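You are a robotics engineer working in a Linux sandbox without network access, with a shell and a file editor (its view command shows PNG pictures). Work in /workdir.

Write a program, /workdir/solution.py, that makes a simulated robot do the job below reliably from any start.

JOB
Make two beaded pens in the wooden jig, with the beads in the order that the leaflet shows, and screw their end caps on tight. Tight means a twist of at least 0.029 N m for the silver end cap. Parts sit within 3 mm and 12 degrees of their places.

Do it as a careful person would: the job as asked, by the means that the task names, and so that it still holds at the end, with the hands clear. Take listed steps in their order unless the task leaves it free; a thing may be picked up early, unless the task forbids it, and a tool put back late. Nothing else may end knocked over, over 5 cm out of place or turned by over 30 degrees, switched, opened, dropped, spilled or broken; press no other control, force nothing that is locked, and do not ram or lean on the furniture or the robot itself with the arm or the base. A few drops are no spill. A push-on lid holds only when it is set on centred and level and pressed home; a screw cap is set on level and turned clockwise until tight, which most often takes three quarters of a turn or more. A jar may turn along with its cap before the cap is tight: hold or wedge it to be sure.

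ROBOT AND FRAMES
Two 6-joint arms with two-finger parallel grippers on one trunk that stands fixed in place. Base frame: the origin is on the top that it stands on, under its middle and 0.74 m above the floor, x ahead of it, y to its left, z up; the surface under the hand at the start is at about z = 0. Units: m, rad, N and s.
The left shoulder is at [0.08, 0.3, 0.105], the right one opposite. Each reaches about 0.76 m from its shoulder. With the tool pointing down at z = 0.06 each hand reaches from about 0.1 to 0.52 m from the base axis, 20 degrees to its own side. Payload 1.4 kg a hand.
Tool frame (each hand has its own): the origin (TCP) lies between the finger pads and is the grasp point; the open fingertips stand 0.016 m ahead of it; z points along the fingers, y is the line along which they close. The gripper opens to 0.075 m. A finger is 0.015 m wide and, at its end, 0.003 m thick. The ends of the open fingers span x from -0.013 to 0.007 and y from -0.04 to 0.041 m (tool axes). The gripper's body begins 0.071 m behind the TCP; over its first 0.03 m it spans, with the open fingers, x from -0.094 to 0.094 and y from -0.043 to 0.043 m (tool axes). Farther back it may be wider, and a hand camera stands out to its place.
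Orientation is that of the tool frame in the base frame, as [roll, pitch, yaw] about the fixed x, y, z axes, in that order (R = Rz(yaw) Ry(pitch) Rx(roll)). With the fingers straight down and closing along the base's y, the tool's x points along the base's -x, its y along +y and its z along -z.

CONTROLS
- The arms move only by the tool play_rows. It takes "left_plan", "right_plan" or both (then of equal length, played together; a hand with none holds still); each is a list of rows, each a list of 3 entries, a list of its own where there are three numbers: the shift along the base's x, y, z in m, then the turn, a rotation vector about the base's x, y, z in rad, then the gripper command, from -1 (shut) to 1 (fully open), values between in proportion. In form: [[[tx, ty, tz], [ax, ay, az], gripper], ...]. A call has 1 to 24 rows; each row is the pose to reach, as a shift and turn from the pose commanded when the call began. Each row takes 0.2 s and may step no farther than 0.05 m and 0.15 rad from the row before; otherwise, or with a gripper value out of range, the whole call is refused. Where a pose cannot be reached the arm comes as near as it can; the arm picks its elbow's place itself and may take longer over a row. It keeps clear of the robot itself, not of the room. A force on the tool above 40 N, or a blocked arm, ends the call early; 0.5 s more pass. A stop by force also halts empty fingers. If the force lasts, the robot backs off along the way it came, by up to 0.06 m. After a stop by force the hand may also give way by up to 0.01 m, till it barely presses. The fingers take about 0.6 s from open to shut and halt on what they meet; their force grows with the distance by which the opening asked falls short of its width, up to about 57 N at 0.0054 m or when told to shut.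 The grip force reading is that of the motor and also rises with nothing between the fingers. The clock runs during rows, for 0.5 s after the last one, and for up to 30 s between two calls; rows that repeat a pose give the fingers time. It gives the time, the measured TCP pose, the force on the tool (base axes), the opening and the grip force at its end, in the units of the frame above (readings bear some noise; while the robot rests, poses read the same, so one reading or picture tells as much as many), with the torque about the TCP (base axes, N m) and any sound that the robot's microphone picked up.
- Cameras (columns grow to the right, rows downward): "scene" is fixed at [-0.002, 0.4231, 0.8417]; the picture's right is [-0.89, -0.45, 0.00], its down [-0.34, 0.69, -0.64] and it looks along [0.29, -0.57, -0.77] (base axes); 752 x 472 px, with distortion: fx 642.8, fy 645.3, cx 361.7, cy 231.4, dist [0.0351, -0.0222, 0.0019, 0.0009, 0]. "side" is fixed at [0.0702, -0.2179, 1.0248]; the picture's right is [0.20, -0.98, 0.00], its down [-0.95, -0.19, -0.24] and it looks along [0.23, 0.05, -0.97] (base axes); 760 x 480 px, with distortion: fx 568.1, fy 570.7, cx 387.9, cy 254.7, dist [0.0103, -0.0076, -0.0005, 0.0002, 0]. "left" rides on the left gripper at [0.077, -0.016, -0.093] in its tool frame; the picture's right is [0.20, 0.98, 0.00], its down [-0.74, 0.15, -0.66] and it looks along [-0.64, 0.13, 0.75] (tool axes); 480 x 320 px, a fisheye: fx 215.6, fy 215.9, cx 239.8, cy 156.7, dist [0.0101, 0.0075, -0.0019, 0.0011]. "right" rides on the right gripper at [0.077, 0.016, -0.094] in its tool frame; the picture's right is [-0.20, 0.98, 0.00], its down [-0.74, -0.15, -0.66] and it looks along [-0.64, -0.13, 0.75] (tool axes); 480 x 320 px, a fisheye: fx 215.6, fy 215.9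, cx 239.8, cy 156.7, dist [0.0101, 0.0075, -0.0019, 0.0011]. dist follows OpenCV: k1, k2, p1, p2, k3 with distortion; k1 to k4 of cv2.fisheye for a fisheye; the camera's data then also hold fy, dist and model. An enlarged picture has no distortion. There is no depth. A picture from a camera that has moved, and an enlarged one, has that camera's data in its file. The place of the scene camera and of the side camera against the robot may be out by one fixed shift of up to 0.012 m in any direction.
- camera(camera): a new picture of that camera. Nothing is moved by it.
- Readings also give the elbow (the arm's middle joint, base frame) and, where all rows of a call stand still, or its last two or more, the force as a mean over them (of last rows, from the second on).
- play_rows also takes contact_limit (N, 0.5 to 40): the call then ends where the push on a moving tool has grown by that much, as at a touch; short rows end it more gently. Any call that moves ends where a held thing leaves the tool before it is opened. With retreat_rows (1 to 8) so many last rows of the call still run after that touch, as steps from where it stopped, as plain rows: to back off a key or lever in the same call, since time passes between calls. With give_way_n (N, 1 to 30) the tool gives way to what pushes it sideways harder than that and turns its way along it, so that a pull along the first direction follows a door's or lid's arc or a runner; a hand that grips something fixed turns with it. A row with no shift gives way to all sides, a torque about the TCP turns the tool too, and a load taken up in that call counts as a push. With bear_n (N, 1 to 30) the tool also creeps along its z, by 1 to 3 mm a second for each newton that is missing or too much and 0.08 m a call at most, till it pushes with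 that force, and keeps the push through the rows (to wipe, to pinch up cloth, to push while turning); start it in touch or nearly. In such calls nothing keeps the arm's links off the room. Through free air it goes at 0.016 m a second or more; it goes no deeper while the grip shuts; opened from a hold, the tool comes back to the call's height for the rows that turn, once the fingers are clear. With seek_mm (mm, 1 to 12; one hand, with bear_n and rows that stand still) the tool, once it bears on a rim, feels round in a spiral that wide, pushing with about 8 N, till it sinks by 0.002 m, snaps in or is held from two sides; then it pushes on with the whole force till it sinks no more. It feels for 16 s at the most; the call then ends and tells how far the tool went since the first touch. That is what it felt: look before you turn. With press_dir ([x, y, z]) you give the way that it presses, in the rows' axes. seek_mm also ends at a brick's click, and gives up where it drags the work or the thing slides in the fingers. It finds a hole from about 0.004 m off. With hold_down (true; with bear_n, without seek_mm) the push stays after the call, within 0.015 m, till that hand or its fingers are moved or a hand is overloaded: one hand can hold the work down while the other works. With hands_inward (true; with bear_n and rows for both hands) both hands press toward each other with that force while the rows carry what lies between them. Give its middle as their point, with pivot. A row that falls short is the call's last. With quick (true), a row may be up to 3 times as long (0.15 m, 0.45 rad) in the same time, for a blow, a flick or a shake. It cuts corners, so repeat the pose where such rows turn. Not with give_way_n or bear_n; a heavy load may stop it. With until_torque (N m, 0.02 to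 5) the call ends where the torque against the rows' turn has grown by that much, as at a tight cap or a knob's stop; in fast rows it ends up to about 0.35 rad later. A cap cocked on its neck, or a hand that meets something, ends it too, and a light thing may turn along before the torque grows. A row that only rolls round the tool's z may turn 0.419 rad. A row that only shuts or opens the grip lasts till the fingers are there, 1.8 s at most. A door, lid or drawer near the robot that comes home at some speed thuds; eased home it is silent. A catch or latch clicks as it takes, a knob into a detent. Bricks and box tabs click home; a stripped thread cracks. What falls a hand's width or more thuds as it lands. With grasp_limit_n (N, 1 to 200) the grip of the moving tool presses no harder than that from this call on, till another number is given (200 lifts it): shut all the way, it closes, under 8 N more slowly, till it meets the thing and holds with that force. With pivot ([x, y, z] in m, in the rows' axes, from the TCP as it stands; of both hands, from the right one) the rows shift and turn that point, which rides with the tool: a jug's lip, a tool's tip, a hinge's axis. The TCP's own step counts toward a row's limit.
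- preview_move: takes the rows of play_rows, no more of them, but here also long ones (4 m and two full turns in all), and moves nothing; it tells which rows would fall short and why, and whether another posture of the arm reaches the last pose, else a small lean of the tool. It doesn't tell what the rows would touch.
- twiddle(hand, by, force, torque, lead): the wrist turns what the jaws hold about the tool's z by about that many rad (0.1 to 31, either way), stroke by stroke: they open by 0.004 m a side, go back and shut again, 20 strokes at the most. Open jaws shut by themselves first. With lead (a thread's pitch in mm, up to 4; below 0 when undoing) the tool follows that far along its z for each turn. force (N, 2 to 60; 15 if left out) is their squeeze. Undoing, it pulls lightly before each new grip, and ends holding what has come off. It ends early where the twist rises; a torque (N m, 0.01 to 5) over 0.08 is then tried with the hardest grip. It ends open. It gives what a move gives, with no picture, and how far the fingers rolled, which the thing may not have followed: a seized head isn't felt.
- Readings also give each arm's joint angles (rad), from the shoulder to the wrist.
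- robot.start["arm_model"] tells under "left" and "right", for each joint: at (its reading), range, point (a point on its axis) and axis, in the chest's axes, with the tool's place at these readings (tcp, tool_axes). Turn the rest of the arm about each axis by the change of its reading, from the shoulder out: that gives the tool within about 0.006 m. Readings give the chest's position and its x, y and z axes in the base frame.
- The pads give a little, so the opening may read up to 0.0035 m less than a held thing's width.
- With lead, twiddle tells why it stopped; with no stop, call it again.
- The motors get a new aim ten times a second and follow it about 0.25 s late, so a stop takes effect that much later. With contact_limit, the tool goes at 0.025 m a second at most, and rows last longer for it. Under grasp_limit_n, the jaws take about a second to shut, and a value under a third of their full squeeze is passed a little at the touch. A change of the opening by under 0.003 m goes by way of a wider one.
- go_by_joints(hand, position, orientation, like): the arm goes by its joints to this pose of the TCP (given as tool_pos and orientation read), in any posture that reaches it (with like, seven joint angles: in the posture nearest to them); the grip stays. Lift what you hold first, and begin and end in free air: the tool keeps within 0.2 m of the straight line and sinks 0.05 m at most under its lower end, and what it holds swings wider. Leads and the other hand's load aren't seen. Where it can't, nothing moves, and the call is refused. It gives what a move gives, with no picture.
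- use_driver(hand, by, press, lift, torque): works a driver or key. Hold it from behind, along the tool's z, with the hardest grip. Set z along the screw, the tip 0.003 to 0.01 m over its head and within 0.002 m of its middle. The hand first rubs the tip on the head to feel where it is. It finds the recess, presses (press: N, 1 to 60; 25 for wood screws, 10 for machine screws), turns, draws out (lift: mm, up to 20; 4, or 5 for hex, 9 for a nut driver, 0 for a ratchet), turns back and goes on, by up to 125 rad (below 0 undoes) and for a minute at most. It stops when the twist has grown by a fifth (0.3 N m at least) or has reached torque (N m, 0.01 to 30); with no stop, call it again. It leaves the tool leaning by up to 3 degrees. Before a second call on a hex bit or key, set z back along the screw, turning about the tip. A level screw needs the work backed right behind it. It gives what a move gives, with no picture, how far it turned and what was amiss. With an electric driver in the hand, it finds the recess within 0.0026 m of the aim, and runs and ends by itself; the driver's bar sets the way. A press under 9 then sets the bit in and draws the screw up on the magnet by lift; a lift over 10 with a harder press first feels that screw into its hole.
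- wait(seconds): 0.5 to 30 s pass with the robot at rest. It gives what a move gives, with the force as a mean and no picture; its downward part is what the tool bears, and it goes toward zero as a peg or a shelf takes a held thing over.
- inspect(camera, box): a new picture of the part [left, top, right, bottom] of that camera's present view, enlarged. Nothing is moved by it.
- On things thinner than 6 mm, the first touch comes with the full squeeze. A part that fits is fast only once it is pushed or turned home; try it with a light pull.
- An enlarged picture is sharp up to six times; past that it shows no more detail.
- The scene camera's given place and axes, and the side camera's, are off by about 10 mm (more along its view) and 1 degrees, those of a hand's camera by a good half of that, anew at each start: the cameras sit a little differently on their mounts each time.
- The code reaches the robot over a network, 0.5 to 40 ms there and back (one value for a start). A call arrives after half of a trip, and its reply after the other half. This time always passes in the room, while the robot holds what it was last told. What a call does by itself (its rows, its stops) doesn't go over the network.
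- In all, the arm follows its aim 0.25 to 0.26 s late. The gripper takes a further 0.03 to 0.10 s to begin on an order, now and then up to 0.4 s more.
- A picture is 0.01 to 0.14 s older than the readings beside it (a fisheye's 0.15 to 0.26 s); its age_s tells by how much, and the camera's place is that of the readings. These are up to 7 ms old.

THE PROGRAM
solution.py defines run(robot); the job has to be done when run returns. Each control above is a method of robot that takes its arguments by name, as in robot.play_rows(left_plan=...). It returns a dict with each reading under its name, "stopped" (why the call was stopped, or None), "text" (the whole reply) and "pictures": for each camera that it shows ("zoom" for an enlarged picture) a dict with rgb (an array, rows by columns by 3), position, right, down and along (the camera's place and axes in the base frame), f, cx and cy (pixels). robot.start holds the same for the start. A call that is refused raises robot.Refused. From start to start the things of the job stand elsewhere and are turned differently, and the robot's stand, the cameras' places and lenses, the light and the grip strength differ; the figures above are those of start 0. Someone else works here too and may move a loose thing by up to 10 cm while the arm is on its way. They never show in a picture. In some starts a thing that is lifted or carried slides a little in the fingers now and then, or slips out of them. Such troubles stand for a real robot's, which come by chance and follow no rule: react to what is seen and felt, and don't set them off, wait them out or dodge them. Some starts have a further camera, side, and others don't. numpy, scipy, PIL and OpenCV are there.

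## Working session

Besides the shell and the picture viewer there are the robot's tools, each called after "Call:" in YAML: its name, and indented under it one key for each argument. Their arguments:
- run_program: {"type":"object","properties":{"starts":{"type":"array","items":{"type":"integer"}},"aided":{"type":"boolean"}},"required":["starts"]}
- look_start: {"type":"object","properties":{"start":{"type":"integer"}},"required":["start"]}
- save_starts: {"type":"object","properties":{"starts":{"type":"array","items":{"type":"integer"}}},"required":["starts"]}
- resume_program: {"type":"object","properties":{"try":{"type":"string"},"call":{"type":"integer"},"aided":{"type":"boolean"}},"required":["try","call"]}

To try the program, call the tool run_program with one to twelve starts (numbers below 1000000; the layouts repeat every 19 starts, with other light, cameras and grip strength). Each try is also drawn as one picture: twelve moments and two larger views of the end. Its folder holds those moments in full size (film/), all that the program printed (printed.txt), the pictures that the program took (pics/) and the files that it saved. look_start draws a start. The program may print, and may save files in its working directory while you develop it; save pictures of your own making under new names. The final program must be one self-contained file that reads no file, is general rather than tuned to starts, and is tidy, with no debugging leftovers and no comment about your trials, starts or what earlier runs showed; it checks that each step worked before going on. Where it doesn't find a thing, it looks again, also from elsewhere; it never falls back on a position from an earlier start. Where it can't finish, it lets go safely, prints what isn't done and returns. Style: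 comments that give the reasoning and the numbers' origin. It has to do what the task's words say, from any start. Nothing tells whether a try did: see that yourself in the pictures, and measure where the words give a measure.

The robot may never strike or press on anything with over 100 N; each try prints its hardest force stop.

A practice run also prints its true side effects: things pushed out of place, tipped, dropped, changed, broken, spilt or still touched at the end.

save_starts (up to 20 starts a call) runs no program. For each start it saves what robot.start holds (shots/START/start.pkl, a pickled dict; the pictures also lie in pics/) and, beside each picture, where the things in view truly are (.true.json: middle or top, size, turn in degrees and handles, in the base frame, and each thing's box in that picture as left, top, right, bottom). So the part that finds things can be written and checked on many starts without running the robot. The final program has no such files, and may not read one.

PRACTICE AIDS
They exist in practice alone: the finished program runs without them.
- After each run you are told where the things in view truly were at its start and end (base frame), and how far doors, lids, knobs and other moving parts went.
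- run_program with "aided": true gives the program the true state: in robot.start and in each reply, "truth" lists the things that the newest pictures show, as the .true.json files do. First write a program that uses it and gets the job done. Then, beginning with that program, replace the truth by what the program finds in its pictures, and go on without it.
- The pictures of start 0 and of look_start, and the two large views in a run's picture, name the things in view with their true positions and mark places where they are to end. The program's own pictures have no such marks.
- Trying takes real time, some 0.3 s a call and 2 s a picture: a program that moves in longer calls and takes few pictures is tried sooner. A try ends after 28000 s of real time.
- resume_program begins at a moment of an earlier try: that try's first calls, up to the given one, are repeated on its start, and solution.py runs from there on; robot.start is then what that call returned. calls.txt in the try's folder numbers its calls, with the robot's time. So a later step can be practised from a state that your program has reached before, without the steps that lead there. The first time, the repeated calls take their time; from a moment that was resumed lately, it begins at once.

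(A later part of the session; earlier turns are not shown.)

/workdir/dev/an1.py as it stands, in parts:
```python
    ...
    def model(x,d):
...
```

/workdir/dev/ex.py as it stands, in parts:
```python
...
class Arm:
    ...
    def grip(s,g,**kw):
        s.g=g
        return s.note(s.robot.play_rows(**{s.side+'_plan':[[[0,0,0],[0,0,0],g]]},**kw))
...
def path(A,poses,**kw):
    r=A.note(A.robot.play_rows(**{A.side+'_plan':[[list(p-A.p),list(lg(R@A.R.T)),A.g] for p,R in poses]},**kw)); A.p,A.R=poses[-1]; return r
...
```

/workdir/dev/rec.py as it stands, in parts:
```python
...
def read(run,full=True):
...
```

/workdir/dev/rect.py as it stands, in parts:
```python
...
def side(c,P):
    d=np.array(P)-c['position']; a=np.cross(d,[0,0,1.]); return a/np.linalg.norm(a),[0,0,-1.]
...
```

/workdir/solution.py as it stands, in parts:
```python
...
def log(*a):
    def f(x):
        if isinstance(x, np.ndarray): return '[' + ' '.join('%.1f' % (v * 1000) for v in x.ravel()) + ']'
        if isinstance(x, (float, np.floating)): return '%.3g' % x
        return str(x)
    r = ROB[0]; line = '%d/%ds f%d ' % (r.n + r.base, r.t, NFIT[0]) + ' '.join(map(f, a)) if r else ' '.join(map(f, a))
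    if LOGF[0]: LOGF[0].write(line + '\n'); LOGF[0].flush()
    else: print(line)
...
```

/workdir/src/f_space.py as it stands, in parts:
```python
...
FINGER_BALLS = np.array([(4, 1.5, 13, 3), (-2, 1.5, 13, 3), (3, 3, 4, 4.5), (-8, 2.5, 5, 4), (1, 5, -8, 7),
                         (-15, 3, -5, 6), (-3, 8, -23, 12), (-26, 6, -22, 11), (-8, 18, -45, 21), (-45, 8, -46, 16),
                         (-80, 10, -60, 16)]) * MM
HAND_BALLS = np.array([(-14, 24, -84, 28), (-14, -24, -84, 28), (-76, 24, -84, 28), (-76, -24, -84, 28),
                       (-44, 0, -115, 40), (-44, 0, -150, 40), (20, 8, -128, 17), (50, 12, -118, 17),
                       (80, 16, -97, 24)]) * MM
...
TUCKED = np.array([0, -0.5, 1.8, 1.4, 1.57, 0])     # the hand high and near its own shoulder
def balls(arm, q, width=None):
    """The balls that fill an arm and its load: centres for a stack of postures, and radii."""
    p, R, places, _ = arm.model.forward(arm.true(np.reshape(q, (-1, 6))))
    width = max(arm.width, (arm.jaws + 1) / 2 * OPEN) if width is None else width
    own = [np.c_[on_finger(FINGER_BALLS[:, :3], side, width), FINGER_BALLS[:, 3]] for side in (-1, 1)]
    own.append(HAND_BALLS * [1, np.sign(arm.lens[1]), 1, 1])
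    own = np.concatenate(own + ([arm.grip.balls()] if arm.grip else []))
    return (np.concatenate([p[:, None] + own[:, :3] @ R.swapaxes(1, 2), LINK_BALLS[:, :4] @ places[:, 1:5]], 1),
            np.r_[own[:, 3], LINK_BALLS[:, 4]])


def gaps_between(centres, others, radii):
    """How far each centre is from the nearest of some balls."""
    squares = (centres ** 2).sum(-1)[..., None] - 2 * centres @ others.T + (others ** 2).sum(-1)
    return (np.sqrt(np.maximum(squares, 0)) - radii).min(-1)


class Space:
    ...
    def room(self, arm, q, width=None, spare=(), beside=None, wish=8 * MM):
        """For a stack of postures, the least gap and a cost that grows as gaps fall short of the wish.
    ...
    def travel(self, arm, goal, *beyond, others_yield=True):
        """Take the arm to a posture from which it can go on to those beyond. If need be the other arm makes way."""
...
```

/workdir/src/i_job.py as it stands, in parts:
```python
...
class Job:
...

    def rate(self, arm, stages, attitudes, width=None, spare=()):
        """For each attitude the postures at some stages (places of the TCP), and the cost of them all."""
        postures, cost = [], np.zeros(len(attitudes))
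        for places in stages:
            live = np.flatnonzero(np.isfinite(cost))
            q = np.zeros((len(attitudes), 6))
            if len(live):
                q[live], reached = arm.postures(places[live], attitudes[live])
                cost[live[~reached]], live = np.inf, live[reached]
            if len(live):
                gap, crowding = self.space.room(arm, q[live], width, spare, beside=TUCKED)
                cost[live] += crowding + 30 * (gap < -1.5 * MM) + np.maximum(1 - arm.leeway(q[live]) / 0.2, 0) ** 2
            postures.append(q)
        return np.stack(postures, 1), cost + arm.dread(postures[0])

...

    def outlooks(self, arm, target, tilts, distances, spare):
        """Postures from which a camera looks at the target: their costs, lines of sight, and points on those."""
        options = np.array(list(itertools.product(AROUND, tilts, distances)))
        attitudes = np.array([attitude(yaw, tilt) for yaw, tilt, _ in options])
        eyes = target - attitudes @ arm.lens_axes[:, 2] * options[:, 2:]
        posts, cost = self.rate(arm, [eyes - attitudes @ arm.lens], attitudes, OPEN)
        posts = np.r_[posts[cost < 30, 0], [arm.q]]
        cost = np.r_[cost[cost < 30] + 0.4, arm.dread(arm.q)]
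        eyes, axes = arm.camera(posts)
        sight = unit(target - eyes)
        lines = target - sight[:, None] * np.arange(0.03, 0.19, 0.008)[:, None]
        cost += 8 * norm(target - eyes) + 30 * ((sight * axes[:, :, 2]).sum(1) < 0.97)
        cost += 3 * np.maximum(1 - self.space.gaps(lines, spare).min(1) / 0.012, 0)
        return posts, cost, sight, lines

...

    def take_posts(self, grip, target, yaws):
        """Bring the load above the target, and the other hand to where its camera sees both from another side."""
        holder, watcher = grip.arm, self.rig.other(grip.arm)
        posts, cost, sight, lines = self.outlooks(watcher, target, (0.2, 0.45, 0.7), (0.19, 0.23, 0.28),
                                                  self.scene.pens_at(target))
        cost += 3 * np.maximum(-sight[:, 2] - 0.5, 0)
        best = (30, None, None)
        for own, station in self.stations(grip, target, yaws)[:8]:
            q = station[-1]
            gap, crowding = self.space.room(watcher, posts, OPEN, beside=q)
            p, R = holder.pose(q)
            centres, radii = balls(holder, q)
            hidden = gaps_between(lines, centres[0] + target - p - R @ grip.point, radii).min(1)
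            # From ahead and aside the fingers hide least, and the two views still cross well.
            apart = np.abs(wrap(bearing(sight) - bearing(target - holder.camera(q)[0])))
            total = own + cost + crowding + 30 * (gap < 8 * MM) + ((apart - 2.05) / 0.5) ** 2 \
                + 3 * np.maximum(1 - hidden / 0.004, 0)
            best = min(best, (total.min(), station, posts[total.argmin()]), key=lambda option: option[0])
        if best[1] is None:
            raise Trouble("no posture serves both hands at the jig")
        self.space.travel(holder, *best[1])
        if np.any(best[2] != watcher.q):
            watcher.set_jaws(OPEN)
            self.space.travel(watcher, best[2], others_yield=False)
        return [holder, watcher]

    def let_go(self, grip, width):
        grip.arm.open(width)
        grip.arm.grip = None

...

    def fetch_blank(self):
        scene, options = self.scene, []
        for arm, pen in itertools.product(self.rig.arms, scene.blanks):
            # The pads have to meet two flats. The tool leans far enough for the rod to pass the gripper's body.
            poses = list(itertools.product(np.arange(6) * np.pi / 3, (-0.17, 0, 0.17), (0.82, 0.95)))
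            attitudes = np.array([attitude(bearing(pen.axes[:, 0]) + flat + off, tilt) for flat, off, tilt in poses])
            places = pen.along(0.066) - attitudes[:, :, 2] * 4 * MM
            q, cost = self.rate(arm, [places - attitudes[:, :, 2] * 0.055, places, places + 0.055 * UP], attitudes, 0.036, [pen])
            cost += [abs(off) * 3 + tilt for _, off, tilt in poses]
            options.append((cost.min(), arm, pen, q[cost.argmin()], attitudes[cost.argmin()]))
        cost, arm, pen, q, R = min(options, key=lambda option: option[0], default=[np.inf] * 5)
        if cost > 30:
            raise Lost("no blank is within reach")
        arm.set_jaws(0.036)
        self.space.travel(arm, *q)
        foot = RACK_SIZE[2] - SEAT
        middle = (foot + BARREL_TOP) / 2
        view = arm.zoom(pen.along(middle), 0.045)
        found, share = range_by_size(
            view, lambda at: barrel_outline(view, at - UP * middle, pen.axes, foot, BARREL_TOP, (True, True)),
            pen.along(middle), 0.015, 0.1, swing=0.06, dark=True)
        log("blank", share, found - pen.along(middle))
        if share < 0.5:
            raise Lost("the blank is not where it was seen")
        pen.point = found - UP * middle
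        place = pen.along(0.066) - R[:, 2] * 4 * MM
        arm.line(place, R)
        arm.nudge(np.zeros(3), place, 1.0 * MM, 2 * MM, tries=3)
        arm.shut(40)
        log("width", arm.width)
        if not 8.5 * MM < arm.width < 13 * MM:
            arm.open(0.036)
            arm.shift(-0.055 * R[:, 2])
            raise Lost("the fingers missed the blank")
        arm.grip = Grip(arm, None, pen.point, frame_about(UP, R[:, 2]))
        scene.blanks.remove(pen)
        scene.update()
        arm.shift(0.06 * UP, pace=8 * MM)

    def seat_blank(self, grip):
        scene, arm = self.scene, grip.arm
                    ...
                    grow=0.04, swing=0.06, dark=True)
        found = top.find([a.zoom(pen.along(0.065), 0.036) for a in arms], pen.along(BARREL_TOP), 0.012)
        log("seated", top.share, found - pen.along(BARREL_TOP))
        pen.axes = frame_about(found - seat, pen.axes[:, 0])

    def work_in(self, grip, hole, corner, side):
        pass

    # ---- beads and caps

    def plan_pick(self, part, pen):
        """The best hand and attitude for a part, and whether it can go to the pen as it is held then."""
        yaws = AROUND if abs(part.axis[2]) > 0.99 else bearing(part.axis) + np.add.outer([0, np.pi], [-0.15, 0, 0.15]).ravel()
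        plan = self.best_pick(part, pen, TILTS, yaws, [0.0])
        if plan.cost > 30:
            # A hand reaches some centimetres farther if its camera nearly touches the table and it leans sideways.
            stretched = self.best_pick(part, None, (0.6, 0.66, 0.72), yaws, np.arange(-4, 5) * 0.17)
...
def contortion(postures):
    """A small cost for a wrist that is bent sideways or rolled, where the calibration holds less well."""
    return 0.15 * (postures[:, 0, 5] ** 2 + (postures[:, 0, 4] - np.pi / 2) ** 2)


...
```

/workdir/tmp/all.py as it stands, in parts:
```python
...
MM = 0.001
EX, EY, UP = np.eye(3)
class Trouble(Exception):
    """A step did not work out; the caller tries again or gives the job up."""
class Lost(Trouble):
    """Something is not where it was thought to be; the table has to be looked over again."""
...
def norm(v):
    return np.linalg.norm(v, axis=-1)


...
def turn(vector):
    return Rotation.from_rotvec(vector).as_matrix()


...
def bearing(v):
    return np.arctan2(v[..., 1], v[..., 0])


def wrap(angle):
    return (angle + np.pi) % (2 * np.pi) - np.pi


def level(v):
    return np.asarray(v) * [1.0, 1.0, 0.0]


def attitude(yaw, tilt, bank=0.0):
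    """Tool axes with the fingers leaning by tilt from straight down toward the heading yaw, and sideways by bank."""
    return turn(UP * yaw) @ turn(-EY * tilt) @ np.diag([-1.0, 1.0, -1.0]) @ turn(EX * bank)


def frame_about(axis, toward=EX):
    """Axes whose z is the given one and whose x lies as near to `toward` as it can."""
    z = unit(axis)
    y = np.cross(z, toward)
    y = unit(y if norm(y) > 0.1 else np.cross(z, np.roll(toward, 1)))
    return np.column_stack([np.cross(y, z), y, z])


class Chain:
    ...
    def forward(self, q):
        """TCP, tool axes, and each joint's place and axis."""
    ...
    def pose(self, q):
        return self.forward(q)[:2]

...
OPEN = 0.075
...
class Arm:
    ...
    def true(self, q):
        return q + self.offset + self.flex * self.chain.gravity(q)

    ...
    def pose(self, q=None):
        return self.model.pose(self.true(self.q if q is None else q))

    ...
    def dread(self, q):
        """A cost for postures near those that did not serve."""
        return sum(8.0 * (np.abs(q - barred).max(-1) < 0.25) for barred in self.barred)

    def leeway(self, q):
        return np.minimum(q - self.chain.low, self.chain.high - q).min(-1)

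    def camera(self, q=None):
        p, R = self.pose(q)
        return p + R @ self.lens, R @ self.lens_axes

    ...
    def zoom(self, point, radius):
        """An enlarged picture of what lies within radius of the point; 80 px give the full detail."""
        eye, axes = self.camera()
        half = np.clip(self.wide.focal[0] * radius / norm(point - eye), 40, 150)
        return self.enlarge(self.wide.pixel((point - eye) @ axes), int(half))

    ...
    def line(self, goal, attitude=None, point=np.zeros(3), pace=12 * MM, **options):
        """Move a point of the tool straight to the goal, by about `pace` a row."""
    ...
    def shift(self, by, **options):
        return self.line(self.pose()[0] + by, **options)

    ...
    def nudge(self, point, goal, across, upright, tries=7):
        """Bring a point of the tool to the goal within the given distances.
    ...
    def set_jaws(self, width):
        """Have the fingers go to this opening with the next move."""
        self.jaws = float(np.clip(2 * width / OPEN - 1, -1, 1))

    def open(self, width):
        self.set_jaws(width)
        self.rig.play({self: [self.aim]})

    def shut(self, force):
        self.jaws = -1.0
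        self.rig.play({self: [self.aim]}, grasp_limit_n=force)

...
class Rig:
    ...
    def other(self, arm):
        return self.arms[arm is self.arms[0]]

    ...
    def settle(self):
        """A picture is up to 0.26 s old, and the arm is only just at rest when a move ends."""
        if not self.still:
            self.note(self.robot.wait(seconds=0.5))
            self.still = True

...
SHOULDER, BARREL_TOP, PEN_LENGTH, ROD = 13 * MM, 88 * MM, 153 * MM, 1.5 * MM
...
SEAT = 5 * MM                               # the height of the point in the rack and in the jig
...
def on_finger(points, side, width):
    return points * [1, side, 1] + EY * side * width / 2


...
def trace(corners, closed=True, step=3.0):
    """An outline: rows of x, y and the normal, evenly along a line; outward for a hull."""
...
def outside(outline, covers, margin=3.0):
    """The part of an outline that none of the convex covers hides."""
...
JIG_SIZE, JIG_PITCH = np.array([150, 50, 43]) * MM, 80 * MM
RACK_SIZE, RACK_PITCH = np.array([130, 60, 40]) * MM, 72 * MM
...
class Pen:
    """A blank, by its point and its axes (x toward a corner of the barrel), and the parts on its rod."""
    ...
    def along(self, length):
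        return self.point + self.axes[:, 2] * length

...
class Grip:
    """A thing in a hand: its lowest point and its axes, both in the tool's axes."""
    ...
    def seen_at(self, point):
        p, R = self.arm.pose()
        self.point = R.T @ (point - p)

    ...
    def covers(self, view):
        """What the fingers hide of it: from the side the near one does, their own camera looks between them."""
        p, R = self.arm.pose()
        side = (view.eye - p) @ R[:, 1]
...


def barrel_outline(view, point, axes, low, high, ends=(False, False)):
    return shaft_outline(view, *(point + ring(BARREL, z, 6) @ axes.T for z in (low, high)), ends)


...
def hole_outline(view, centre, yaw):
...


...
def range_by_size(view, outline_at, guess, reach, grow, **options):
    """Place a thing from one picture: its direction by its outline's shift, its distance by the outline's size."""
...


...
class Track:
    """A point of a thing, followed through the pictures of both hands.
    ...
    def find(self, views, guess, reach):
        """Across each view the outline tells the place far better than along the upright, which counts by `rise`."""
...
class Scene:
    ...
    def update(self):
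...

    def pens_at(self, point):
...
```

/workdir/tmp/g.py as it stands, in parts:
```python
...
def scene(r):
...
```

```bash
cd /workdir && cat src/d_calib.py src/e_scene.py && sed -n 75,199p src/c_shape.py
```

```text
# ---------------------------------------------------------------- calibration

BOARD_TOP = 10 * MM
Sighting = namedtuple("Sighting", "view direction spread")      # in the camera's axes; spread in rad


def wood_colour(views):
    """The table's colour as this camera renders it: the median of all brownish pixels."""
    logs = np.concatenate([view.logs[:150:3, 60:-60:3].reshape(-1, 3) for view in views])
    brown = (logs[:, 0] > 0.03) & (logs[:, 0] - logs[:, 1] > 0.3) & (logs[:, 1] > -0.7)
    return np.median(logs[brown], 0)


def like(tint, colour, spread):
    """How near each pixel's colour is to the given one, from 0 to 1."""
    return np.exp(-0.5 * ((tint[..., 0] - colour[0]) ** 2 + (tint[..., 1] - colour[1]) ** 2) / spread ** 2)


def bare(tint):
    """Pixels that show the table or a bead board."""
    red, blue, light = np.moveaxis(tint, -1, 0)
    wood = (np.abs(red + 0.5 * blue) < 0.06) & (blue > -0.14) & (blue < 0.12)
    return (wood | (like(tint, BOARD, 0.07) > 0.5) & (red < -0.21)) & (light > -1.0)


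def share_of(tint, colour):
    """How much of each pixel is of a strong colour, whatever dull colour it is blended with."""
    red, blue = tint[..., 0], tint[..., 1]
    along = (red * colour[0] + blue * colour[1]) / (colour[0] ** 2 + colour[1] ** 2)
    across = (red * colour[1] - blue * colour[0]) / np.hypot(*colour)
    return along * (np.abs(across) < 0.1 + 0.16 * along) * (tint[..., 2] > -1.9)


def coloured_beads(view, kind):
    """Pixels of the round patches of a bead's colour and size that have the table round them."""
    tint = view.tint()
    share, table = share_of(tint, kind.colour), bare(tint)
    count, labels, stats, centres = cv2.connectedComponentsWithStats((share > 0.5).astype(np.uint8))
    found = []
    for label in range(1, count):
        if stats[label, 4] < 12 or not view.holds(centres[label], stats[label, 2:4].max() / 2 + 2):
            continue
        patch = np.zeros_like(labels, np.uint8)
        cv2.fillConvexPoly(patch, hull(np.argwhere(labels == label)[:, ::-1]).astype(int), 1)
        pixels = np.argwhere(patch)[:, ::-1]
        centre = pixels.mean(0)
        expected = hull(view.project(view.on_plane(centre, kind.height / 2) + kind.body))
        thin, long = np.sqrt(np.linalg.eigvalsh(np.cov(pixels.T)))
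        round_it = cv2.dilate(patch, np.ones((11, 11))) > cv2.dilate(patch, np.ones((5, 5)))
        if 0.55 < len(pixels) / (cv2.contourArea(expected.astype(np.float32)) + 1e-6) < 1.7 and long < 1.45 * thin \
                and share[labels == label].max() > 0.78 and table[round_it].mean() > 0.4:
            found.append(centre)
    return found


def fingertip(view, side, reach):
    """Where the corner of a finger's pad shows in its own hand's camera."""
    corner = view.project(view.tcp + view.tool @ on_finger(PAD_CORNER, side, view.width))
    outline = trace(finger_covers(view, view.tcp, view.tool, view.width, [side])[0], step=1.5)
    return view.edges.fit(outline[norm(outline[:, :2] - corner) < 40], corner, reach, swing=0.1, dark=True)


def robust_fit(misses, start, centre, spread, slack, rounds):
    """Gauss-Newton with Cauchy's weights on pairs of misses, each value held near its centre by its spread."""
    x = start.copy()
    for _ in range(rounds):
        miss = misses(x)
        J = np.array([(misses(x + step) - miss).ravel() for step in np.diag(spread * 1e-4)]).T * 1e4
        weight = np.repeat(1 / (1 + (norm(miss) / (3 * slack)) ** 2), 2) / slack
        x -= spread * np.linalg.solve(J.T * weight @ J + np.eye(len(x)),
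                                      J.T @ (weight * miss.ravel()) + (x - centre) / spread)
    misses(x)
    return x


class Calibration:
    """Bundle adjustment of both arms' errors against things that are seen from several postures."""

    SPREAD = np.r_[0.012, 0.015, 0.012, 0.04, 0.035, 0.035,     # joint offsets: 2 to 6 degrees, most in the wrist
                   1e-6, 0.015, 0.015, 0.05, 0.03, 1e-6,        # flex per kg m
                   [0.006] * 3, [0.01] * 3,                     # the camera's shift and turn
                   0.012, 0.004, 0.004, 0.008, 0.015, 1e-6]     # the base's shift and lean

    def __init__(self, rig):
        self.arms = rig.arms
        self.tips = []      # (point in the tool's axes, sighting)

    def solve(self, marks, slack=1.0, rounds=3):
        """Fit the arms and the places of the marks: things with a centre, sightings and a known height."""
        groups = []
        for arm in self.arms:
            seen = [(i, s) for i, mark in enumerate(marks) for s in mark.sightings if s.view.arm is arm]
            tips = [(point, s) for point, s in self.tips if s.view.arm is arm]
            both = [s for _, s in seen + tips]
            groups.append((np.array([i for i, _ in seen], int), np.reshape([s.view.q for _, s in seen], (-1, 6)),
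                           np.reshape([point for point, _ in tips], (-1, 3)),
                           np.reshape([s.direction for s in both], (-1, 3)), np.array([s.spread for s in both])))
        cameras = {}

        def misses(x):
            centres, out = x[48:].reshape(-1, 3), []
            for arm, errors, (index, q, tips, directions, spreads) in zip(self.arms, x[:48].reshape(2, 24), groups):
                if cameras.get(arm, [None])[0] != errors.tobytes():
                    arm.correct(errors.copy())
                    # The fingertips are read only some millimetres wrong in the starting posture.
                    home = (arm.pose(arm.chain.rest)[0] - arm.chain.tcp)[:2] / (5 * MM)
                    cameras[arm] = errors.tobytes(), *arm.camera(q), home
                _, eye, axes, home = cameras[arm]
                towards = np.r_[np.einsum("ni,nij->nj", centres[index] - eye, axes), (tips - arm.lens) @ arm.lens_axes]
                out += [(unit(towards) - directions)[:, :2] / spreads[:, None], [home]]
            return np.concatenate(out)

        heights = [mark.expected_height() for mark in marks]
        x = robust_fit(misses, np.concatenate([arm.errors for arm in self.arms] + [mark.centre for mark in marks]),
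                       np.concatenate([np.zeros(48)] + [[*m.centre[:2], z] for m, (z, _) in zip(marks, heights)]),
                       np.concatenate([self.SPREAD] * 2 + [[0.1, 0.1, leeway] for _, leeway in heights]), slack, rounds)
        for mark, centre in zip(marks, x[48:].reshape(-1, 3)):
            mark.centre = centre


class Part:
    """A bead or cap as far as it is known."""

    def __init__(self, kind, centre, sightings=(), axis=UP):
        self.kind, self.centre, self.sightings = kind, centre, list(sightings)
        self.axis, self.floor = axis, None
        self.examined = False   # whether its axis has been made sure of
        self.failed = []        # attitudes in which a hand did not get it

    def rest(self):
        """How high its middle is above what it rests on."""
        return -(self.kind.body @ frame_about(self.axis)[2]).min()

    def points(self):
        return self.centre + self.kind.body[::5] @ frame_about(self.axis).T

    def expected_height(self):
        """The height of its middle, and how far that may be off."""
        if self.floor is None:
            return self.kind.height / 2 + BOARD_TOP / 3, 5 * MM
        return self.floor + self.kind.height / 2, 0.5 * MM


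def gather(kind, sightings, radius):
    """Group sightings by where their rays come down: the fullest group first, one sighting a view."""
    parts, height = [], kind.height / 2 + BOARD_TOP / 3
    while len(sightings) > 1:
        eyes = np.array([s.view.eye for s in sightings])
        rays = np.array([s.view.axes @ s.direction for s in sightings])
        spots = eyes + rays * ((height - eyes[:, 2]) / rays[:, 2])[:, None]
        apart = norm(np.cross(spots[:, None] - eyes, rays))
        weight = np.exp(-(apart / radius) ** 2)
        best = weight.sum(1).argmax()
        members = {id(sightings[i].view): i for i in np.argsort(-apart[best]) if apart[best, i] < 1.5 * radius}
        members = list(members.values())
        if len(members) < 2:
            break
        parts.append(Part(kind, np.median(spots[members], 0), [sightings[i] for i in members]))
        sightings = [s for i, s in enumerate(sightings) if i not in members]
    return parts


# ---------------------------------------------------------------- the map of the table

CELL = 2 * MM
TABLE = np.dstack(np.meshgrid(np.arange(-0.04, 0.78, CELL), np.arange(-0.62, 0.62, CELL), indexing="ij"))
MIDDLE = TABLE[90:350, 150:530]         # where a jig and a rack can stand within reach of the hands
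JIG_SIZE, JIG_PITCH = np.array([150, 50, 43]) * MM, 80 * MM
RACK_SIZE, RACK_PITCH = np.array([130, 60, 40]) * MM, 72 * MM
LEAFLET_SIZE = np.array([420, 193, 265]) * MM
LAYERS = ("bare", "board", "dark", "brown", "white", PURPLE, YELLOW, PINK)


def layers(view):
    """What each pixel of a wide picture may show, in the order of LAYERS."""
    tint = view.tint()
    red, blue, light = np.moveaxis(tint, -1, 0)
    table = bare(tint)
    return np.dstack([table, table & (red < -0.18), np.clip(-light - 0.5, 0, 1), (red - blue > -0.1) & (light > -1.3),
                      (like(tint, GREY, 0.08) > 0.5) & (light > -0.5)]
                     + [np.clip(share_of(tint, kind.colour), 0, 1) for kind in LAYERS[5:]]).astype(np.float32)


def at_height(xy, height):
    return np.concatenate([xy, np.broadcast_to(np.asarray(height)[..., None], xy.shape[:-1] + (1,))], -1)


def overhead(views, xy, heights, screens=()):
    """Wide pictures laid over one another on level planes. What lies in a plane comes out sharp.

    Screens are the points of big things: pixels that show them tell nothing of what lies behind.
    """
    sums = np.zeros((len(heights),) + xy.shape[:2] + (len(LAYERS) + 1,), np.float32)
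    for view in views:
        clear = view.arm.clear.copy()
        for points in screens:
            points = points[unit(points - view.eye) @ view.axes[:, 2] > 0]
            if len(points):
                cv2.fillConvexPoly(clear, hull(view.project(points)).astype(int), 0)
        image = np.dstack([layers(view), np.ones_like(clear)]) * clear[..., None]
        for total, height in zip(sums, heights):
            points = at_height(xy, height)
            pixels = view.project(points)
            total += view.sample(image, pixels) * (view.holds(pixels) / norm(points - view.eye) ** 3)[..., None]
    return [dict(zip(LAYERS, np.moveaxis(total[..., :-1] / (total[..., -1:] + 1e-6), -1, 0)), seen=total[..., -1] > 1)
            for total in sums]


def around(layer, inner, outer):
    """The mean of a layer between two radii about each cell."""
    reach = int(outer / CELL)
    radius = np.hypot(*np.mgrid[-reach:reach + 1, -reach:reach + 1]) * CELL
    kernel = ((radius >= inner) & (radius <= outer)).astype(np.float32)
    return cv2.filter2D(layer.astype(np.float32), -1, kernel / kernel.sum())


def near(xy, clouds, distance):
    """The cells that lie within a distance of the clouds' footprints."""
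    return np.isfinite(cKDTree(np.concatenate(clouds)[:, :2]).query(xy, distance_upper_bound=distance)[0])


def peaks(score, xy, least):
    """Scores and places of the highest points of a map, the best first."""
    tops = (score == ndimage.maximum_filter(score, 11)) & (score > least)
    order = np.argsort(-score[tops])
    return list(zip(score[tops][order], xy[tops][order]))


def best_pair(spots, pitch):
    pairs = [(min(a[0], b[0]), sorted([a[1], b[1]], key=lambda p: p[1]))
             for a, b in itertools.combinations(spots[:12], 2) if abs(norm(a[1] - b[1]) - pitch) < 7 * MM]
    return max(pairs, key=lambda pair: pair[0])[1] if pairs else []


def find_holes(views):
    """The jig's holes: two dark spots in brown wood."""
    top, = overhead(views, MIDDLE, [JIG_SIZE[2]])
    score = around(top["dark"], 0, 4.5 * MM) - around(top["dark"], 9 * MM, 16 * MM)
    return best_pair(peaks(score * around(top["brown"], 9 * MM, 16 * MM) ** 2, MIDDLE, 0.2), JIG_PITCH)


def find_barrels(views):
    """Upright black barrels: dark at all heights, with a white rack or the jig under them."""
    top, *above = overhead(views, MIDDLE, [RACK_SIZE[2], 0.05, 0.068, 0.085])
    dark = np.min([layer["dark"] for layer in above], 0)
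    score = around(dark, 0, 4.5 * MM) - around(dark, 12 * MM, 20 * MM)
    return peaks(score * (around(top["white"], 12 * MM, 24 * MM) > 0.3), MIDDLE, 0.3)


def find_parts(low, high, jig, blocks):
    """Likely places of each kind, the likeliest first, from the maps for parts on the table and on boards."""
    on_board = around(low["board"], 16 * MM, 24 * MM) > 0.45
    # The job's parts are laid out about the jig; farther off lie those of other jobs. Blocks have dull edges.
    likely = np.clip(2.2 - 3.4 * norm(TABLE - jig[:2]), 0.3, 1) * np.where(near(TABLE, blocks, 12 * MM), 0.6, 1)
    found = {}
    for kind in BEADS + (CAP,):
        scores = []
        for maps in (low, high):
            odd = (1 - maps["bare"]) * maps["seen"]
            dull = odd * np.clip(1 - 2 * np.max([maps[k] for k in LAYERS[5:]], 0), 0, 1)
            layer = maps[kind] if kind.colour else np.minimum(dull, 2.5 * maps["dark"]) if kind is DAISY else dull
            rim = kind.radius + 2 * MM, kind.radius + 7 * MM
            score = around(layer, 0, 0.75 * kind.radius) - 2 * around(layer, *rim)
            if not kind.colour:
                # Much that is grey or black is a piece of something bigger.
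                bulk = ndimage.grey_opening(odd, 4)
                score -= 0.25 * cv2.dilate(bulk, (np.abs(np.hypot(*np.mgrid[-9:10, -9:10]) - 8.5) < 1).astype(np.uint8))
            scores.append(score * (around(maps["bare"], *rim) > 0.4))
        found[kind] = [spot for _, spot in peaks(np.where(on_board, scores[1], scores[0]) * likely, TABLE, 0.12)]
    return found


def block(foot, yaw, size, step=4 * MM, ridge=False):
    """Points over the faces of a box that stands on the table, or of a tent with a ridge along its length."""
    x, y, z = np.meshgrid(*[np.linspace(-1, 1, int(length / step) + 2) for length in size])
    shell = np.max([np.abs(x), np.abs(y), z], 0) == 1
    x, y, z = x[shell], y[shell], (z[shell] + 1) / 2
    return level(foot) + (np.c_[x / 2, y / 2 * (1 - ridge * z), z] * size) @ turn(UP * yaw).T


def find_leaflet(views, jig):
    """The leaflet's points. Its foot is a straight edge of known length behind the jig, with table before it."""
    xy = TABLE[::2, ::2]
    table = overhead(views, xy, [0.0])[0]["bare"]
    middle = int(LEAFLET_SIZE[0] / 4 / CELL) + 10
    kernel = np.zeros((2 * middle + 1,) * 2, np.float32)
    kernel[middle - 4:middle, 10:-10], kernel[middle:middle + 4, 10:-10] = 1, -1
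    kernel[middle:middle + 15, 5:10] = kernel[middle:middle + 15, -10:-5] = 1
    kernel[middle:middle + 15, 10:15] = kernel[middle:middle + 15, -15:-10] = -1
    behind = (np.abs(xy[..., 0] - jig[0] - 0.17) < 0.13) & (np.abs(xy[..., 1] - jig[1]) < 0.35)
    tried = []
    for degrees in range(-30, 31):
        turned = cv2.warpAffine(kernel, cv2.getRotationMatrix2D((middle, middle), degrees, 1), kernel.shape)
        score = cv2.filter2D(table, -1, turned, borderType=cv2.BORDER_CONSTANT) * behind
        tried.append((score.max(), np.radians(degrees), *xy.reshape(-1, 2)[score.argmax()]))
    _, yaw, x, y = max(tried)
    return block([x, y, 0] + heading(yaw) * LEAFLET_SIZE[1] / 2, yaw + np.pi / 2, LEAFLET_SIZE, 8 * MM, ridge=True)


def find_clutter(views, low, known, screens):
    """Points on all else that stands on the table. A column ends where the table is seen through it."""
    xy, heights = TABLE[::2, ::2], np.r_[0.008:0.05:0.008, 0.06:0.13:0.015]
    points = [at_height(xy[ndimage.binary_opening(low["board"][::2, ::2] > 0.5)], BOARD_TOP)]
    solid = ndimage.binary_opening(low["seen"] & (low["bare"] < 0.25), np.ones((3, 3)))[::2, ::2] & ~near(xy, known, 15 * MM)
    depth = ndimage.distance_transform_edt(solid) * 2 * CELL
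    for height, maps in zip(heights, overhead(views, xy, heights, screens)):
        # With no table behind it to tell its height, a thing is taken to be twice as high as it is wide.
        layer = solid & (maps["bare"] < 0.25) & (ndimage.maximum_filter(depth, 9) > height / 4)
        points.append(at_height(xy[solid & ~ndimage.binary_erosion(layer)], height))
        solid = layer
    walls = ndimage.binary_opening(solid, np.ones((15, 15)), border_value=1) & (xy[..., 0] > 0.45)
    points += [at_height(xy[walls & ~ndimage.binary_erosion(walls)], height) for height in np.r_[0.13:0.3:0.015]]
    return np.concatenate(points + [at_height(xy[solid], heights[-1])])
        normal = np.c_[along[:, 1], -along[:, 0]]
        outline = outline[(outline[:, :2] @ normal.T - (corners * normal).sum(1)).max(1) > margin]
    return outline


def finger_covers(view, tcp, tool, width, sides=(-1, 1)):
    return [hull(view.project(tcp + on_finger(piece, side, width) @ tool.T))
            for side in sides for piece in (FINGER_TIP, FINGER_ROOT)]


def part_outline(view, kind, centre, axis=UP, mouth=True):
    """The silhouette of a part and, if an open end faces the camera, the mouth of its bore."""
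    axes = frame_about(axis)
    outline = trace(hull(view.project(centre + kind.body @ axes.T)))
    facing = unit(view.eye - centre) @ axis
    if mouth and (facing < -0.25 or facing > 0.25 and kind is not CAP):
        circle = ring(BORE, np.sign(facing) * (kind.height / 2 - CHAMFER))
        outline = np.r_[outline, trace(hull(view.project(centre + circle @ axes.T)))]
    return outline


def shaft_outline(view, low, high, ends=(False, False)):
    """The two sides of a prism between two rings of points, and those of its ends that are free."""
    rings = [view.project(points) for points in (low, high)]
    middles = [pixels.mean(0) for pixels in rings]
    outline = trace(hull(np.concatenate(rings)))
    along = outline[:, 2:] @ unit(middles[1] - middles[0])
    return outline[(np.abs(along) < 0.12) | (along < 0) & ends[0] | (along > 0) & ends[1]]


class Edges:
    """The edges of a picture, and the fitting of outlines to them."""

    BINS = 16
    FAINT = 0.008       # a relative slope of brightness (per px) a little above the wood's grain

    def __init__(self, view):
        self.view = view
        image = cv2.GaussianBlur(view.rgb.astype(np.float32), (0, 0), 1.4)
        light = cv2.blur(image, (41, 41)) + 20
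        gx, gy = (cv2.Sobel(image, -1, *order, scale=1 / 8) / light for order in ((1, 0), (0, 1)))
        a, b = (gx * gx - gy * gy).mean(2), 2 * (gx * gy).mean(2)
        slope, angle = np.sqrt(np.hypot(a, b)), np.arctan2(b, a) / 2
        normal = np.dstack([np.cos(angle), np.sin(angle)])
        normal *= np.where(normal[..., 0] * gx.sum(2) + normal[..., 1] * gy.sum(2) < 0, -1, 1)[..., None]
        grid = np.dstack(np.meshgrid(*map(np.arange, view.size)))
        ahead, behind = view.sample(slope, grid + normal), view.sample(slope, grid - normal)
        crest = (slope > ahead) & (slope >= behind) & (slope > self.FAINT / 2)
        slope, ahead, behind = slope[crest], ahead[crest], behind[crest]
        self.cells, self.normals = grid[crest], normal[crest]
        self.points = self.cells + self.normals * ((ahead - behind) / (4 * slope - 2 * ahead - 2 * behind))[:, None]
        self.weights = slope ** 2 / (slope ** 2 + self.FAINT ** 2)
        self.tree = cKDTree(np.c_[self.points, 6 * self.normals])
        self.maps = {}

    def map(self, index, dark):
        """How near each pixel is to an edge with the given normal."""
        key = (index % (self.BINS if dark else self.BINS // 2), dark)
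        if key not in self.maps:
            agree = self.normals @ heading(index * 2 * np.pi / self.BINS)[:2]
            image = np.zeros(self.view.size[::-1], np.float32)
            image[self.cells[:, 1], self.cells[:, 0]] = \
                self.weights * np.clip(((agree if dark else np.abs(agree)) - 0.88) / 0.07, 0, 1)
            self.maps[key] = cv2.GaussianBlur(cv2.dilate(image, np.ones((3, 3))), (0, 0), 0.9)
        return self.maps[key]

    def votes(self, outline, reach, dark):
        """The share of the outline that lies on edges, for each shift up to reach."""
        total = np.zeros((2 * reach + 1, 2 * reach + 1), np.float32)
        bins = np.round(bearing(outline[:, 2:]) * self.BINS / (2 * np.pi)).astype(int)
        for (x, y), index in zip(np.round(outline[:, :2]).astype(int) - reach, bins):
            patch = self.map(index, dark)[max(y, 0):max(y + len(total), 0), max(x, 0):max(x + len(total), 0)]
            total[max(-y, 0):, max(-x, 0):][:patch.shape[0], :patch.shape[1]] += patch
        return total / len(outline)

    def nearest(self, outline, dark):
        """For each point of an outline, how far along its normal the nearest like edge is, and its weight."""
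        found = [self.tree.query(outline * [1, 1, 6 * sign, 6 * sign]) for sign in ((1,) if dark else (1, -1))]
        index = np.choose(np.argmin([f[0] for f in found], 0), [f[1] for f in found])
        gap = self.points[index] - outline[:, :2]
        agree = np.abs((self.normals[index] * outline[:, 2:]).sum(1))
        return (gap * outline[:, 2:]).sum(1), self.weights[index] * (agree > 0.9) * (norm(gap) < 4)

    def fit(self, outline, anchor, reach, grow=0.0, swing=0.0, dark=False):
        """Shift the outline onto the edges, scaling and turning it about the anchor within grow and swing.

        With dark, the inside has to be the darker side. Returns the anchor's new place, the scale,
        the turn, and the share of the outline that was found (0 to 1).
        """
        outline = outline[self.view.holds(outline[:, :2], 3)]
        if len(outline) < 8 or len(self.points) < 8:
            return Fit(anchor, 1.0, 0.0, 0.0)
        spot, normal = (outline[:, :2] - anchor) @ [1, 1j], outline[:, 2:] @ [1, 1j]
        extent, reach = np.abs(spot).max(), int(reach)

        def placed(shift, warp):
            rows = np.c_[spot * np.exp(warp) + shift, normal * np.exp(1j * warp.imag)]
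            return rows.view(float) + np.r_[anchor, 0, 0]

        def tried(limit):
            return np.linspace(-limit, limit, 1 + 2 * int(limit * extent / 3 + 0.7)) * (limit * extent > 0.9)

        lure = 1 - 0.12 * (np.hypot(*np.mgrid[-reach:reach + 1, -reach:reach + 1]) / reach) ** 2
        best = -1
        for option in (tried(grow)[:, None] + 1j * tried(swing)).ravel():
            votes = self.votes(placed(0, option)[::1 + len(spot) // 150], reach, dark) * lure
            if votes.max() > best:
                y, x = np.unravel_index(votes.argmax(), votes.shape)
                best, warp, shift = votes.max(), option, x - reach + 1j * (y - reach)
        firmness = np.diag([0.05, 0.05, 1 / (grow + 1e-5) ** 2, 1 / (swing + 1e-5) ** 2])
        for slack in (2.0, 1.5, 1.0, 0.8, 0.8):
            now = placed(shift, warp)
            gap, weight = self.nearest(now, dark)
            weight = weight / (1 + (gap / slack) ** 2)
            lever = spot * np.conj(normal)
            J = np.c_[now[:, 2:], lever.real, -lever.imag]
            step = np.linalg.solve(J.T * weight @ J + firmness,
                                   J.T @ (weight * gap) - firmness @ [0, 0, warp.real, warp.imag])
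            shift, warp = shift + step[0] + 1j * step[1], warp + step[2] + 1j * step[3]
        gap, weight = self.nearest(placed(shift, warp), dark)
        return Fit(anchor + [shift.real, shift.imag], np.exp(warp.real), warp.imag,
                   np.mean(weight * np.exp(-(gap / 1.5) ** 2)))


Fit = namedtuple("Fit", "pixel scale turn share")
```

```bash
cd /workdir && grep -l "slipped" runs/*/log.txt; cp -r src tmp/src_old2 && python3 - <<'E'
import re
p='src/f_space.py'; s=open(p).read()
s=s.replace('''    """The balls that fill an arm and its load: centres for a stack of postures, and radii."""
    p, R, places, _ = arm.model.forward(arm.true(np.reshape(q, (-1, 6))))
    width = max(arm.width, (arm.jaws + 1) / 2 * OPEN) if width is None else width
    own = [np.c_[on_finger(FINGER_BALLS[:, :3], side, width), FINGER_BALLS[:, 3]] for side in (-1, 1)]
    own.append(HAND_BALLS * [1, np.sign(arm.lens[1]), 1, 1])
    own = np.concatenate(own + ([arm.grip.balls()] if arm.grip else []))
''','''    """The balls that fill an arm: centres for a stack of postures, and radii.

    The hand is taken as it is, with its load, or else empty and open to the given width.
    """
    p, R, places, _ = arm.model.forward(arm.true(np.reshape(q, (-1, 6))))
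    load = [arm.grip.balls()] if arm.grip and width is None else []
    width = width or max(arm.width, (arm.jaws + 1) / 2 * OPEN)
    fingers = [np.c_[on_finger(FINGER_BALLS[:, :3], side, width), FINGER_BALLS[:, 3]] for side in (-1, 1)]
    own = np.concatenate(fingers + [HAND_BALLS * [1, np.sign(arm.lens[1]), 1, 1]] + load)
''')
open(p,'w').write(s)

p='src/i_job.py'; s=open(p).read()
a=s.index('    def rate(self'); b=s.index('    def outlooks(')
s=s[:a]+'''    def rate(self, arm, stages, attitudes, width, spare=()):
        """The postures at some stages (places of the TCP) for each attitude, and the cost of them all.

        The attitudes may differ from stage to stage.
        """
        attitudes = np.broadcast_to(attitudes, np.shape(stages) + (3,))
        postures, cost = np.zeros(attitudes.shape[:2] + (6,)), np.zeros(attitudes.shape[1])
        for q, places, R in zip(postures, stages, attitudes):
            live = np.flatnonzero(np.isfinite(cost))
            if len(live):
                q[live], reached = arm.postures(places[live], R[live])
                cost[live[~reached]], live = np.inf, live[reached]
            if len(live):
                gap, crowding = self.space.room(arm, q[live], width, spare, beside=TUCKED)
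                cost[live] += crowding + 30 * (gap < -1.5 * MM) + np.maximum(1 - arm.leeway(q[live]) / 0.2, 0) ** 2
        return postures.swapaxes(0, 1), cost + arm.dread(postures[0])

    def stations(self, arm, point, target, heights, attitudes, width, spare=()):
        """Postures that bring a point of the tool down to these heights above the target, and their costs."""
        stages = target + np.outer(heights, UP)[:, None] - attitudes @ point
        q, cost = self.rate(arm, stages, attitudes, width, spare)
        # With the elbow nearly straight, a small step of the tool is a big one of the joints, and it strays.
        return q, cost + contortion(q) + 15 * np.maximum(0.9 - q[:, :, 2].min(1), 0)

    def blank_stations(self, arm, point, axes, hole):
        """The stations for a blank that is held so: leaning above the hole and at its rim, then upright and home."""
        corners = turn(np.outer(self.scene.yaw + np.arange(6) * np.pi / 3, UP))
        attitudes = np.array([corners @ turn(EY * lean) @ axes.T for lean in (LEAN, LEAN, 0)])
        heights = 40 * MM, 0, SEAT + SHOULDER - JIG_SIZE[2]
        return self.stations(arm, point + axes[:, 2] * SHOULDER, hole, heights, attitudes, 0.02)

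'''+s[b:]
a=s.index('    def take_posts('); b=s.index('    def let_go(')
s=s[:a]+'''    def take_posts(self, holder, target, stations, costs):
        """Bring the load to the best station, and the other hand to where its camera sees it from another side."""
        watcher = self.rig.other(holder)
        posts, cost, sight, lines = self.outlooks(watcher, target, (0.2, 0.45, 0.7), (0.19, 0.23, 0.28),
                                                  self.scene.pens_at(target))
        cost += 3 * np.maximum(-sight[:, 2] - 0.5, 0)
        options = []
        for index in np.argsort(costs)[:min(8, (costs < 30).sum())]:
            station = stations[index]
            gap, crowding = np.swapaxes([self.space.room(watcher, posts, OPEN, beside=q) for q in station], 0, 1)
            centres, radii = balls(holder, station[1], holder.width)
            hidden = gaps_between(lines, centres[0] - 0.02 * UP * (holder.grip.kind is None), radii).min(1)
            # From ahead and aside the fingers hide least, and the two views still cross well.
            apart = np.abs(wrap(bearing(sight) - bearing(target - holder.camera(station[1])[0])))
            total = costs[index] + cost + crowding.max(0) + 30 * (gap.min(0) < 4 * MM) + ((apart - 2.05) / 0.5) ** 2 \\
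                + 3 * np.maximum(1 - hidden / 0.004, 0)
            options.append((total.min(), station, posts[total.argmin()]))
        total, station, post = cheapest(options, 30, "no posture serves both hands at the jig")
        log("posts", holder.side, total, np.sort(costs)[0], station[:, 2] / 1000)
        self.space.travel(holder, *station)
        if np.any(post != watcher.q):
            watcher.set_jaws(OPEN)
            self.space.travel(watcher, post, others_yield=False)
        return [holder, watcher]

'''+s[b:]
open(p,'w').write(s)
E
grep -n "hidden" src/i_job.py
```

```text
93:            hidden = gaps_between(lines, centres[0] - 0.02 * UP * (holder.grip.kind is None), radii).min(1)
97:                + 3 * np.maximum(1 - hidden / 0.004, 0)
```

```bash
cd /workdir && python3 - <<'E'
p='src/i_job.py'; s=open(p).read()
s=s.replace("centres[0] - 0.02 * UP * (holder.grip.kind is None), radii","centres[0], radii")
a=s.index('    def fetch_blank('); b=s.index('    # ---- beads and caps')
s=s[:a]+'''    def fetch_blank(self):
        """Draw a blank out of the rack, or out of the jig where it does not sit right."""
        scene, options = self.scene, []
        # The tool leans far enough for the rod to pass the gripper's body.
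        for arm, tilt in itertools.product(self.rig.arms, (0.82, 0.95)):
            R = attitude(0, tilt)
            onward = self.blank_stations(arm, 4 * MM * UP - R[2] * HELD_AT, R.T, scene.holes[scene.next_hole(arm)])[1]
            for pen in scene.blanks:
                # The pads have to meet two flats; if they are a little off, the blank turns to suit them.
                poses = np.array(list(itertools.product(np.arange(6) * np.pi / 3, (-0.17, 0, 0.17))))
                attitudes = np.array([attitude(bearing(pen.axes[:, 0]) + yaw, tilt) for yaw in poses.sum(1)])
                places = pen.along(HELD_AT) - attitudes[:, :, 2] * 4 * MM
                stages = [places - attitudes[:, :, 2] * 0.055, places, places + 0.055 * UP]
                q, cost = self.rate(arm, stages, attitudes, 0.036, [pen])
                cost += 3 * np.abs(poses[:, 1]) + tilt + onward.min()
                options.append((cost.min(), arm, pen, q[cost.argmin()], attitudes[cost.argmin()]))
        cost, arm, pen, q, R = cheapest(options, 40, Lost("no blank is within reach"))
        arm.set_jaws(0.036)
        self.space.travel(arm, *q)
        foot = RACK_SIZE[2] - SEAT
        middle = (foot + BARREL_TOP) / 2
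        view = arm.zoom(pen.along(middle), 0.045)
        found, share = range_by_size(
            view, lambda at: barrel_outline(view, at - UP * middle, pen.axes, foot, BARREL_TOP, (True, True)),
            pen.along(middle), 0.015, 0.1, swing=0.06, dark=True)
        log("blank", arm.side, cost, share, found - pen.along(middle))
        if share < 0.5:
            raise Lost("the blank is not where it was seen")
        pen.point = found - UP * middle
        place = pen.along(HELD_AT) - R[:, 2] * 4 * MM
        arm.line(place, R)
        arm.nudge(np.zeros(3), place, 1.0 * MM, 2 * MM, tries=3)
        arm.shut(40)
        log("width", arm.width)
        if not 8.5 * MM < arm.width < 13 * MM:
            arm.open(0.036)
            arm.shift(-0.055 * R[:, 2])
            raise Lost("the fingers missed the blank")
        arm.grip = Grip(arm, None, pen.point, frame_about(UP, R[:, 2]))
        scene.blanks.remove(pen)
        scene.update()
        arm.shift(0.06 * UP, pace=8 * MM)

    def seat_blank(self, grip):
        scene, arm = self.scene, grip.arm
        index = scene.next_hole(arm)
        hole, corners = scene.holes[index], scene.yaw + np.arange(6) * np.pi / 3
        arms = self.take_posts(arm, hole, *self.blank_stations(arm, grip.point, grip.axes, hole))
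        station, corner = arm.q, corners[np.abs(wrap(corners - bearing(grip.place()[1][:, 0]))).argmin()]

        def shoulder():
            return grip.place()[0] + grip.place()[1][:, 2] * SHOULDER

        def blank_outline(view, at):
            axes, sunk = grip.place()[1], max(hole[2] + 2 * MM - shoulder()[2], 0)
            outline = barrel_outline(view, at - axes[:, 2] * SHOULDER, axes, SHOULDER + sunk, 0.052, (not sunk, False))
            return outside(outline, grip.covers(view))

        blank = Track(blank_outline, grow=0.04, swing=0.2, dark=True)
        mouth = Track(lambda view, centre: hole_outline(view, centre, scene.yaw), rise=0.3, dark=True)

        def measure(reach):
            """See how the blank sits in the fingers, in which it turns at a push of 2 N, and where the hole is."""
            nonlocal hole
            views = [a.zoom(hole + 0.022 * UP, 0.036) for a in arms]
            axes, above = grip.place()[1], shoulder()[2] > hole[2] + 8 * MM
            seen = blank.find(views, shoulder(), reach)
            axis = blank.axis(views, seen, axes[:, 2])
            rim = mouth.find(views, hole, min(reach, 8 * MM)) if above else hole
            log("pen", blank.share, mouth.share, seen - rim, seen - shoulder(), axis - axes[:, 2])
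            if blank.share < 0.45 or mouth.share < 0.35:
                arms[1].barred.append(arms[1].q)
                raise Trouble("the blank and its hole are not seen well enough")
            if not above:
                seen = seen + axis * (axis @ (shoulder() - seen))
            hole, grip.axes = rim, arm.pose()[1].T @ frame_about(axis, axes[:, 0])
            grip.seen_at(seen - axis * SHOULDER)

        def pass_through(path, lean):
            """Take the shoulder through places given in mm ahead, to the left and up. Returns its last one."""
            point, axes = grip.point + grip.axes[:, 2] * SHOULDER, turn(UP * corner)
            for place in path[:1]:
                arm.line(hole + axes @ place * MM, axes @ turn(EY * lean) @ grip.axes.T, point, pace=4 * MM)
            if path[1:]:
                arm.trace(hole + np.array(path[1:]) @ axes.T * MM, axes @ turn(EY * lean) @ grip.axes.T, point)
            self.rig.settle()
            return (shoulder() - hole) @ axes / MM

        try:
            for attempt in range(5):
                for height, reach in ((28, 14 * MM), (17, 6 * MM))[attempt > 0:]:
                    pass_through([(0, 0, height)], LEAN)
                    measure(reach)
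                pass_through([(0, 0, 17)], LEAN)
                for leg in HOOKING:
                    place = pass_through(leg, LEAN)
                    log("leg", place * MM)
                    if not -2.2 < place[2] < 3:
                        break
                if place[2] < -1.5 and pass_through([(-3, 0, -8)], 0)[2] < -2.7:
                    measure(6 * MM)
                    if norm(level(shoulder() - hole)) < 3 * MM and pass_through([(0, 0, -12), *HOME], 0)[2] < -12:
                        break
                pass_through([(0, 0, 17)], 0 if place[2] < -1.5 else LEAN)
            else:
                arm.barred.append(station)
                raise Trouble("the blank does not go into the jig")
        except Trouble:
            arm.shift(UP * (hole[2] + 0.04 - shoulder()[2]), pace=4 * MM)
            raise
        log("pushed", shoulder() - hole)
        scene.pens[index] = pen = Pen(hole - (JIG_SIZE[2] - SEAT) * UP, corner)
        self.let_go(grip, 0.036)
        scene.update()
        arm.shift(-0.06 * arm.pose()[1][:, 2])
        top = Track(lambda view, at: barrel_outline(view, at - UP * BARREL_TOP, pen.axes, 0.045, BARREL_TOP, (False, True)),
                    grow=0.04, swing=0.06, dark=True)
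        found = top.find([a.zoom(pen.along(0.065), 0.036) for a in arms], pen.along(BARREL_TOP), 0.018)
        log("seated", top.share, found - pen.along(BARREL_TOP))
        if top.share < 0.5:
            scene.pens[index] = None
            raise Lost("the blank did not stay in the jig")
        if found[2] > pen.along(BARREL_TOP + 2.5 * MM)[2]:
            pen.point[2] = found[2] - BARREL_TOP
            scene.pens[index], scene.blanks = None, [pen]
            raise Trouble("the blank is not fully home")
        pen.axes = frame_about(found - pen.point, pen.axes[:, 0])

'''+s[b:]
open(p,'w').write(s)
E
```

```text
(no output)
```

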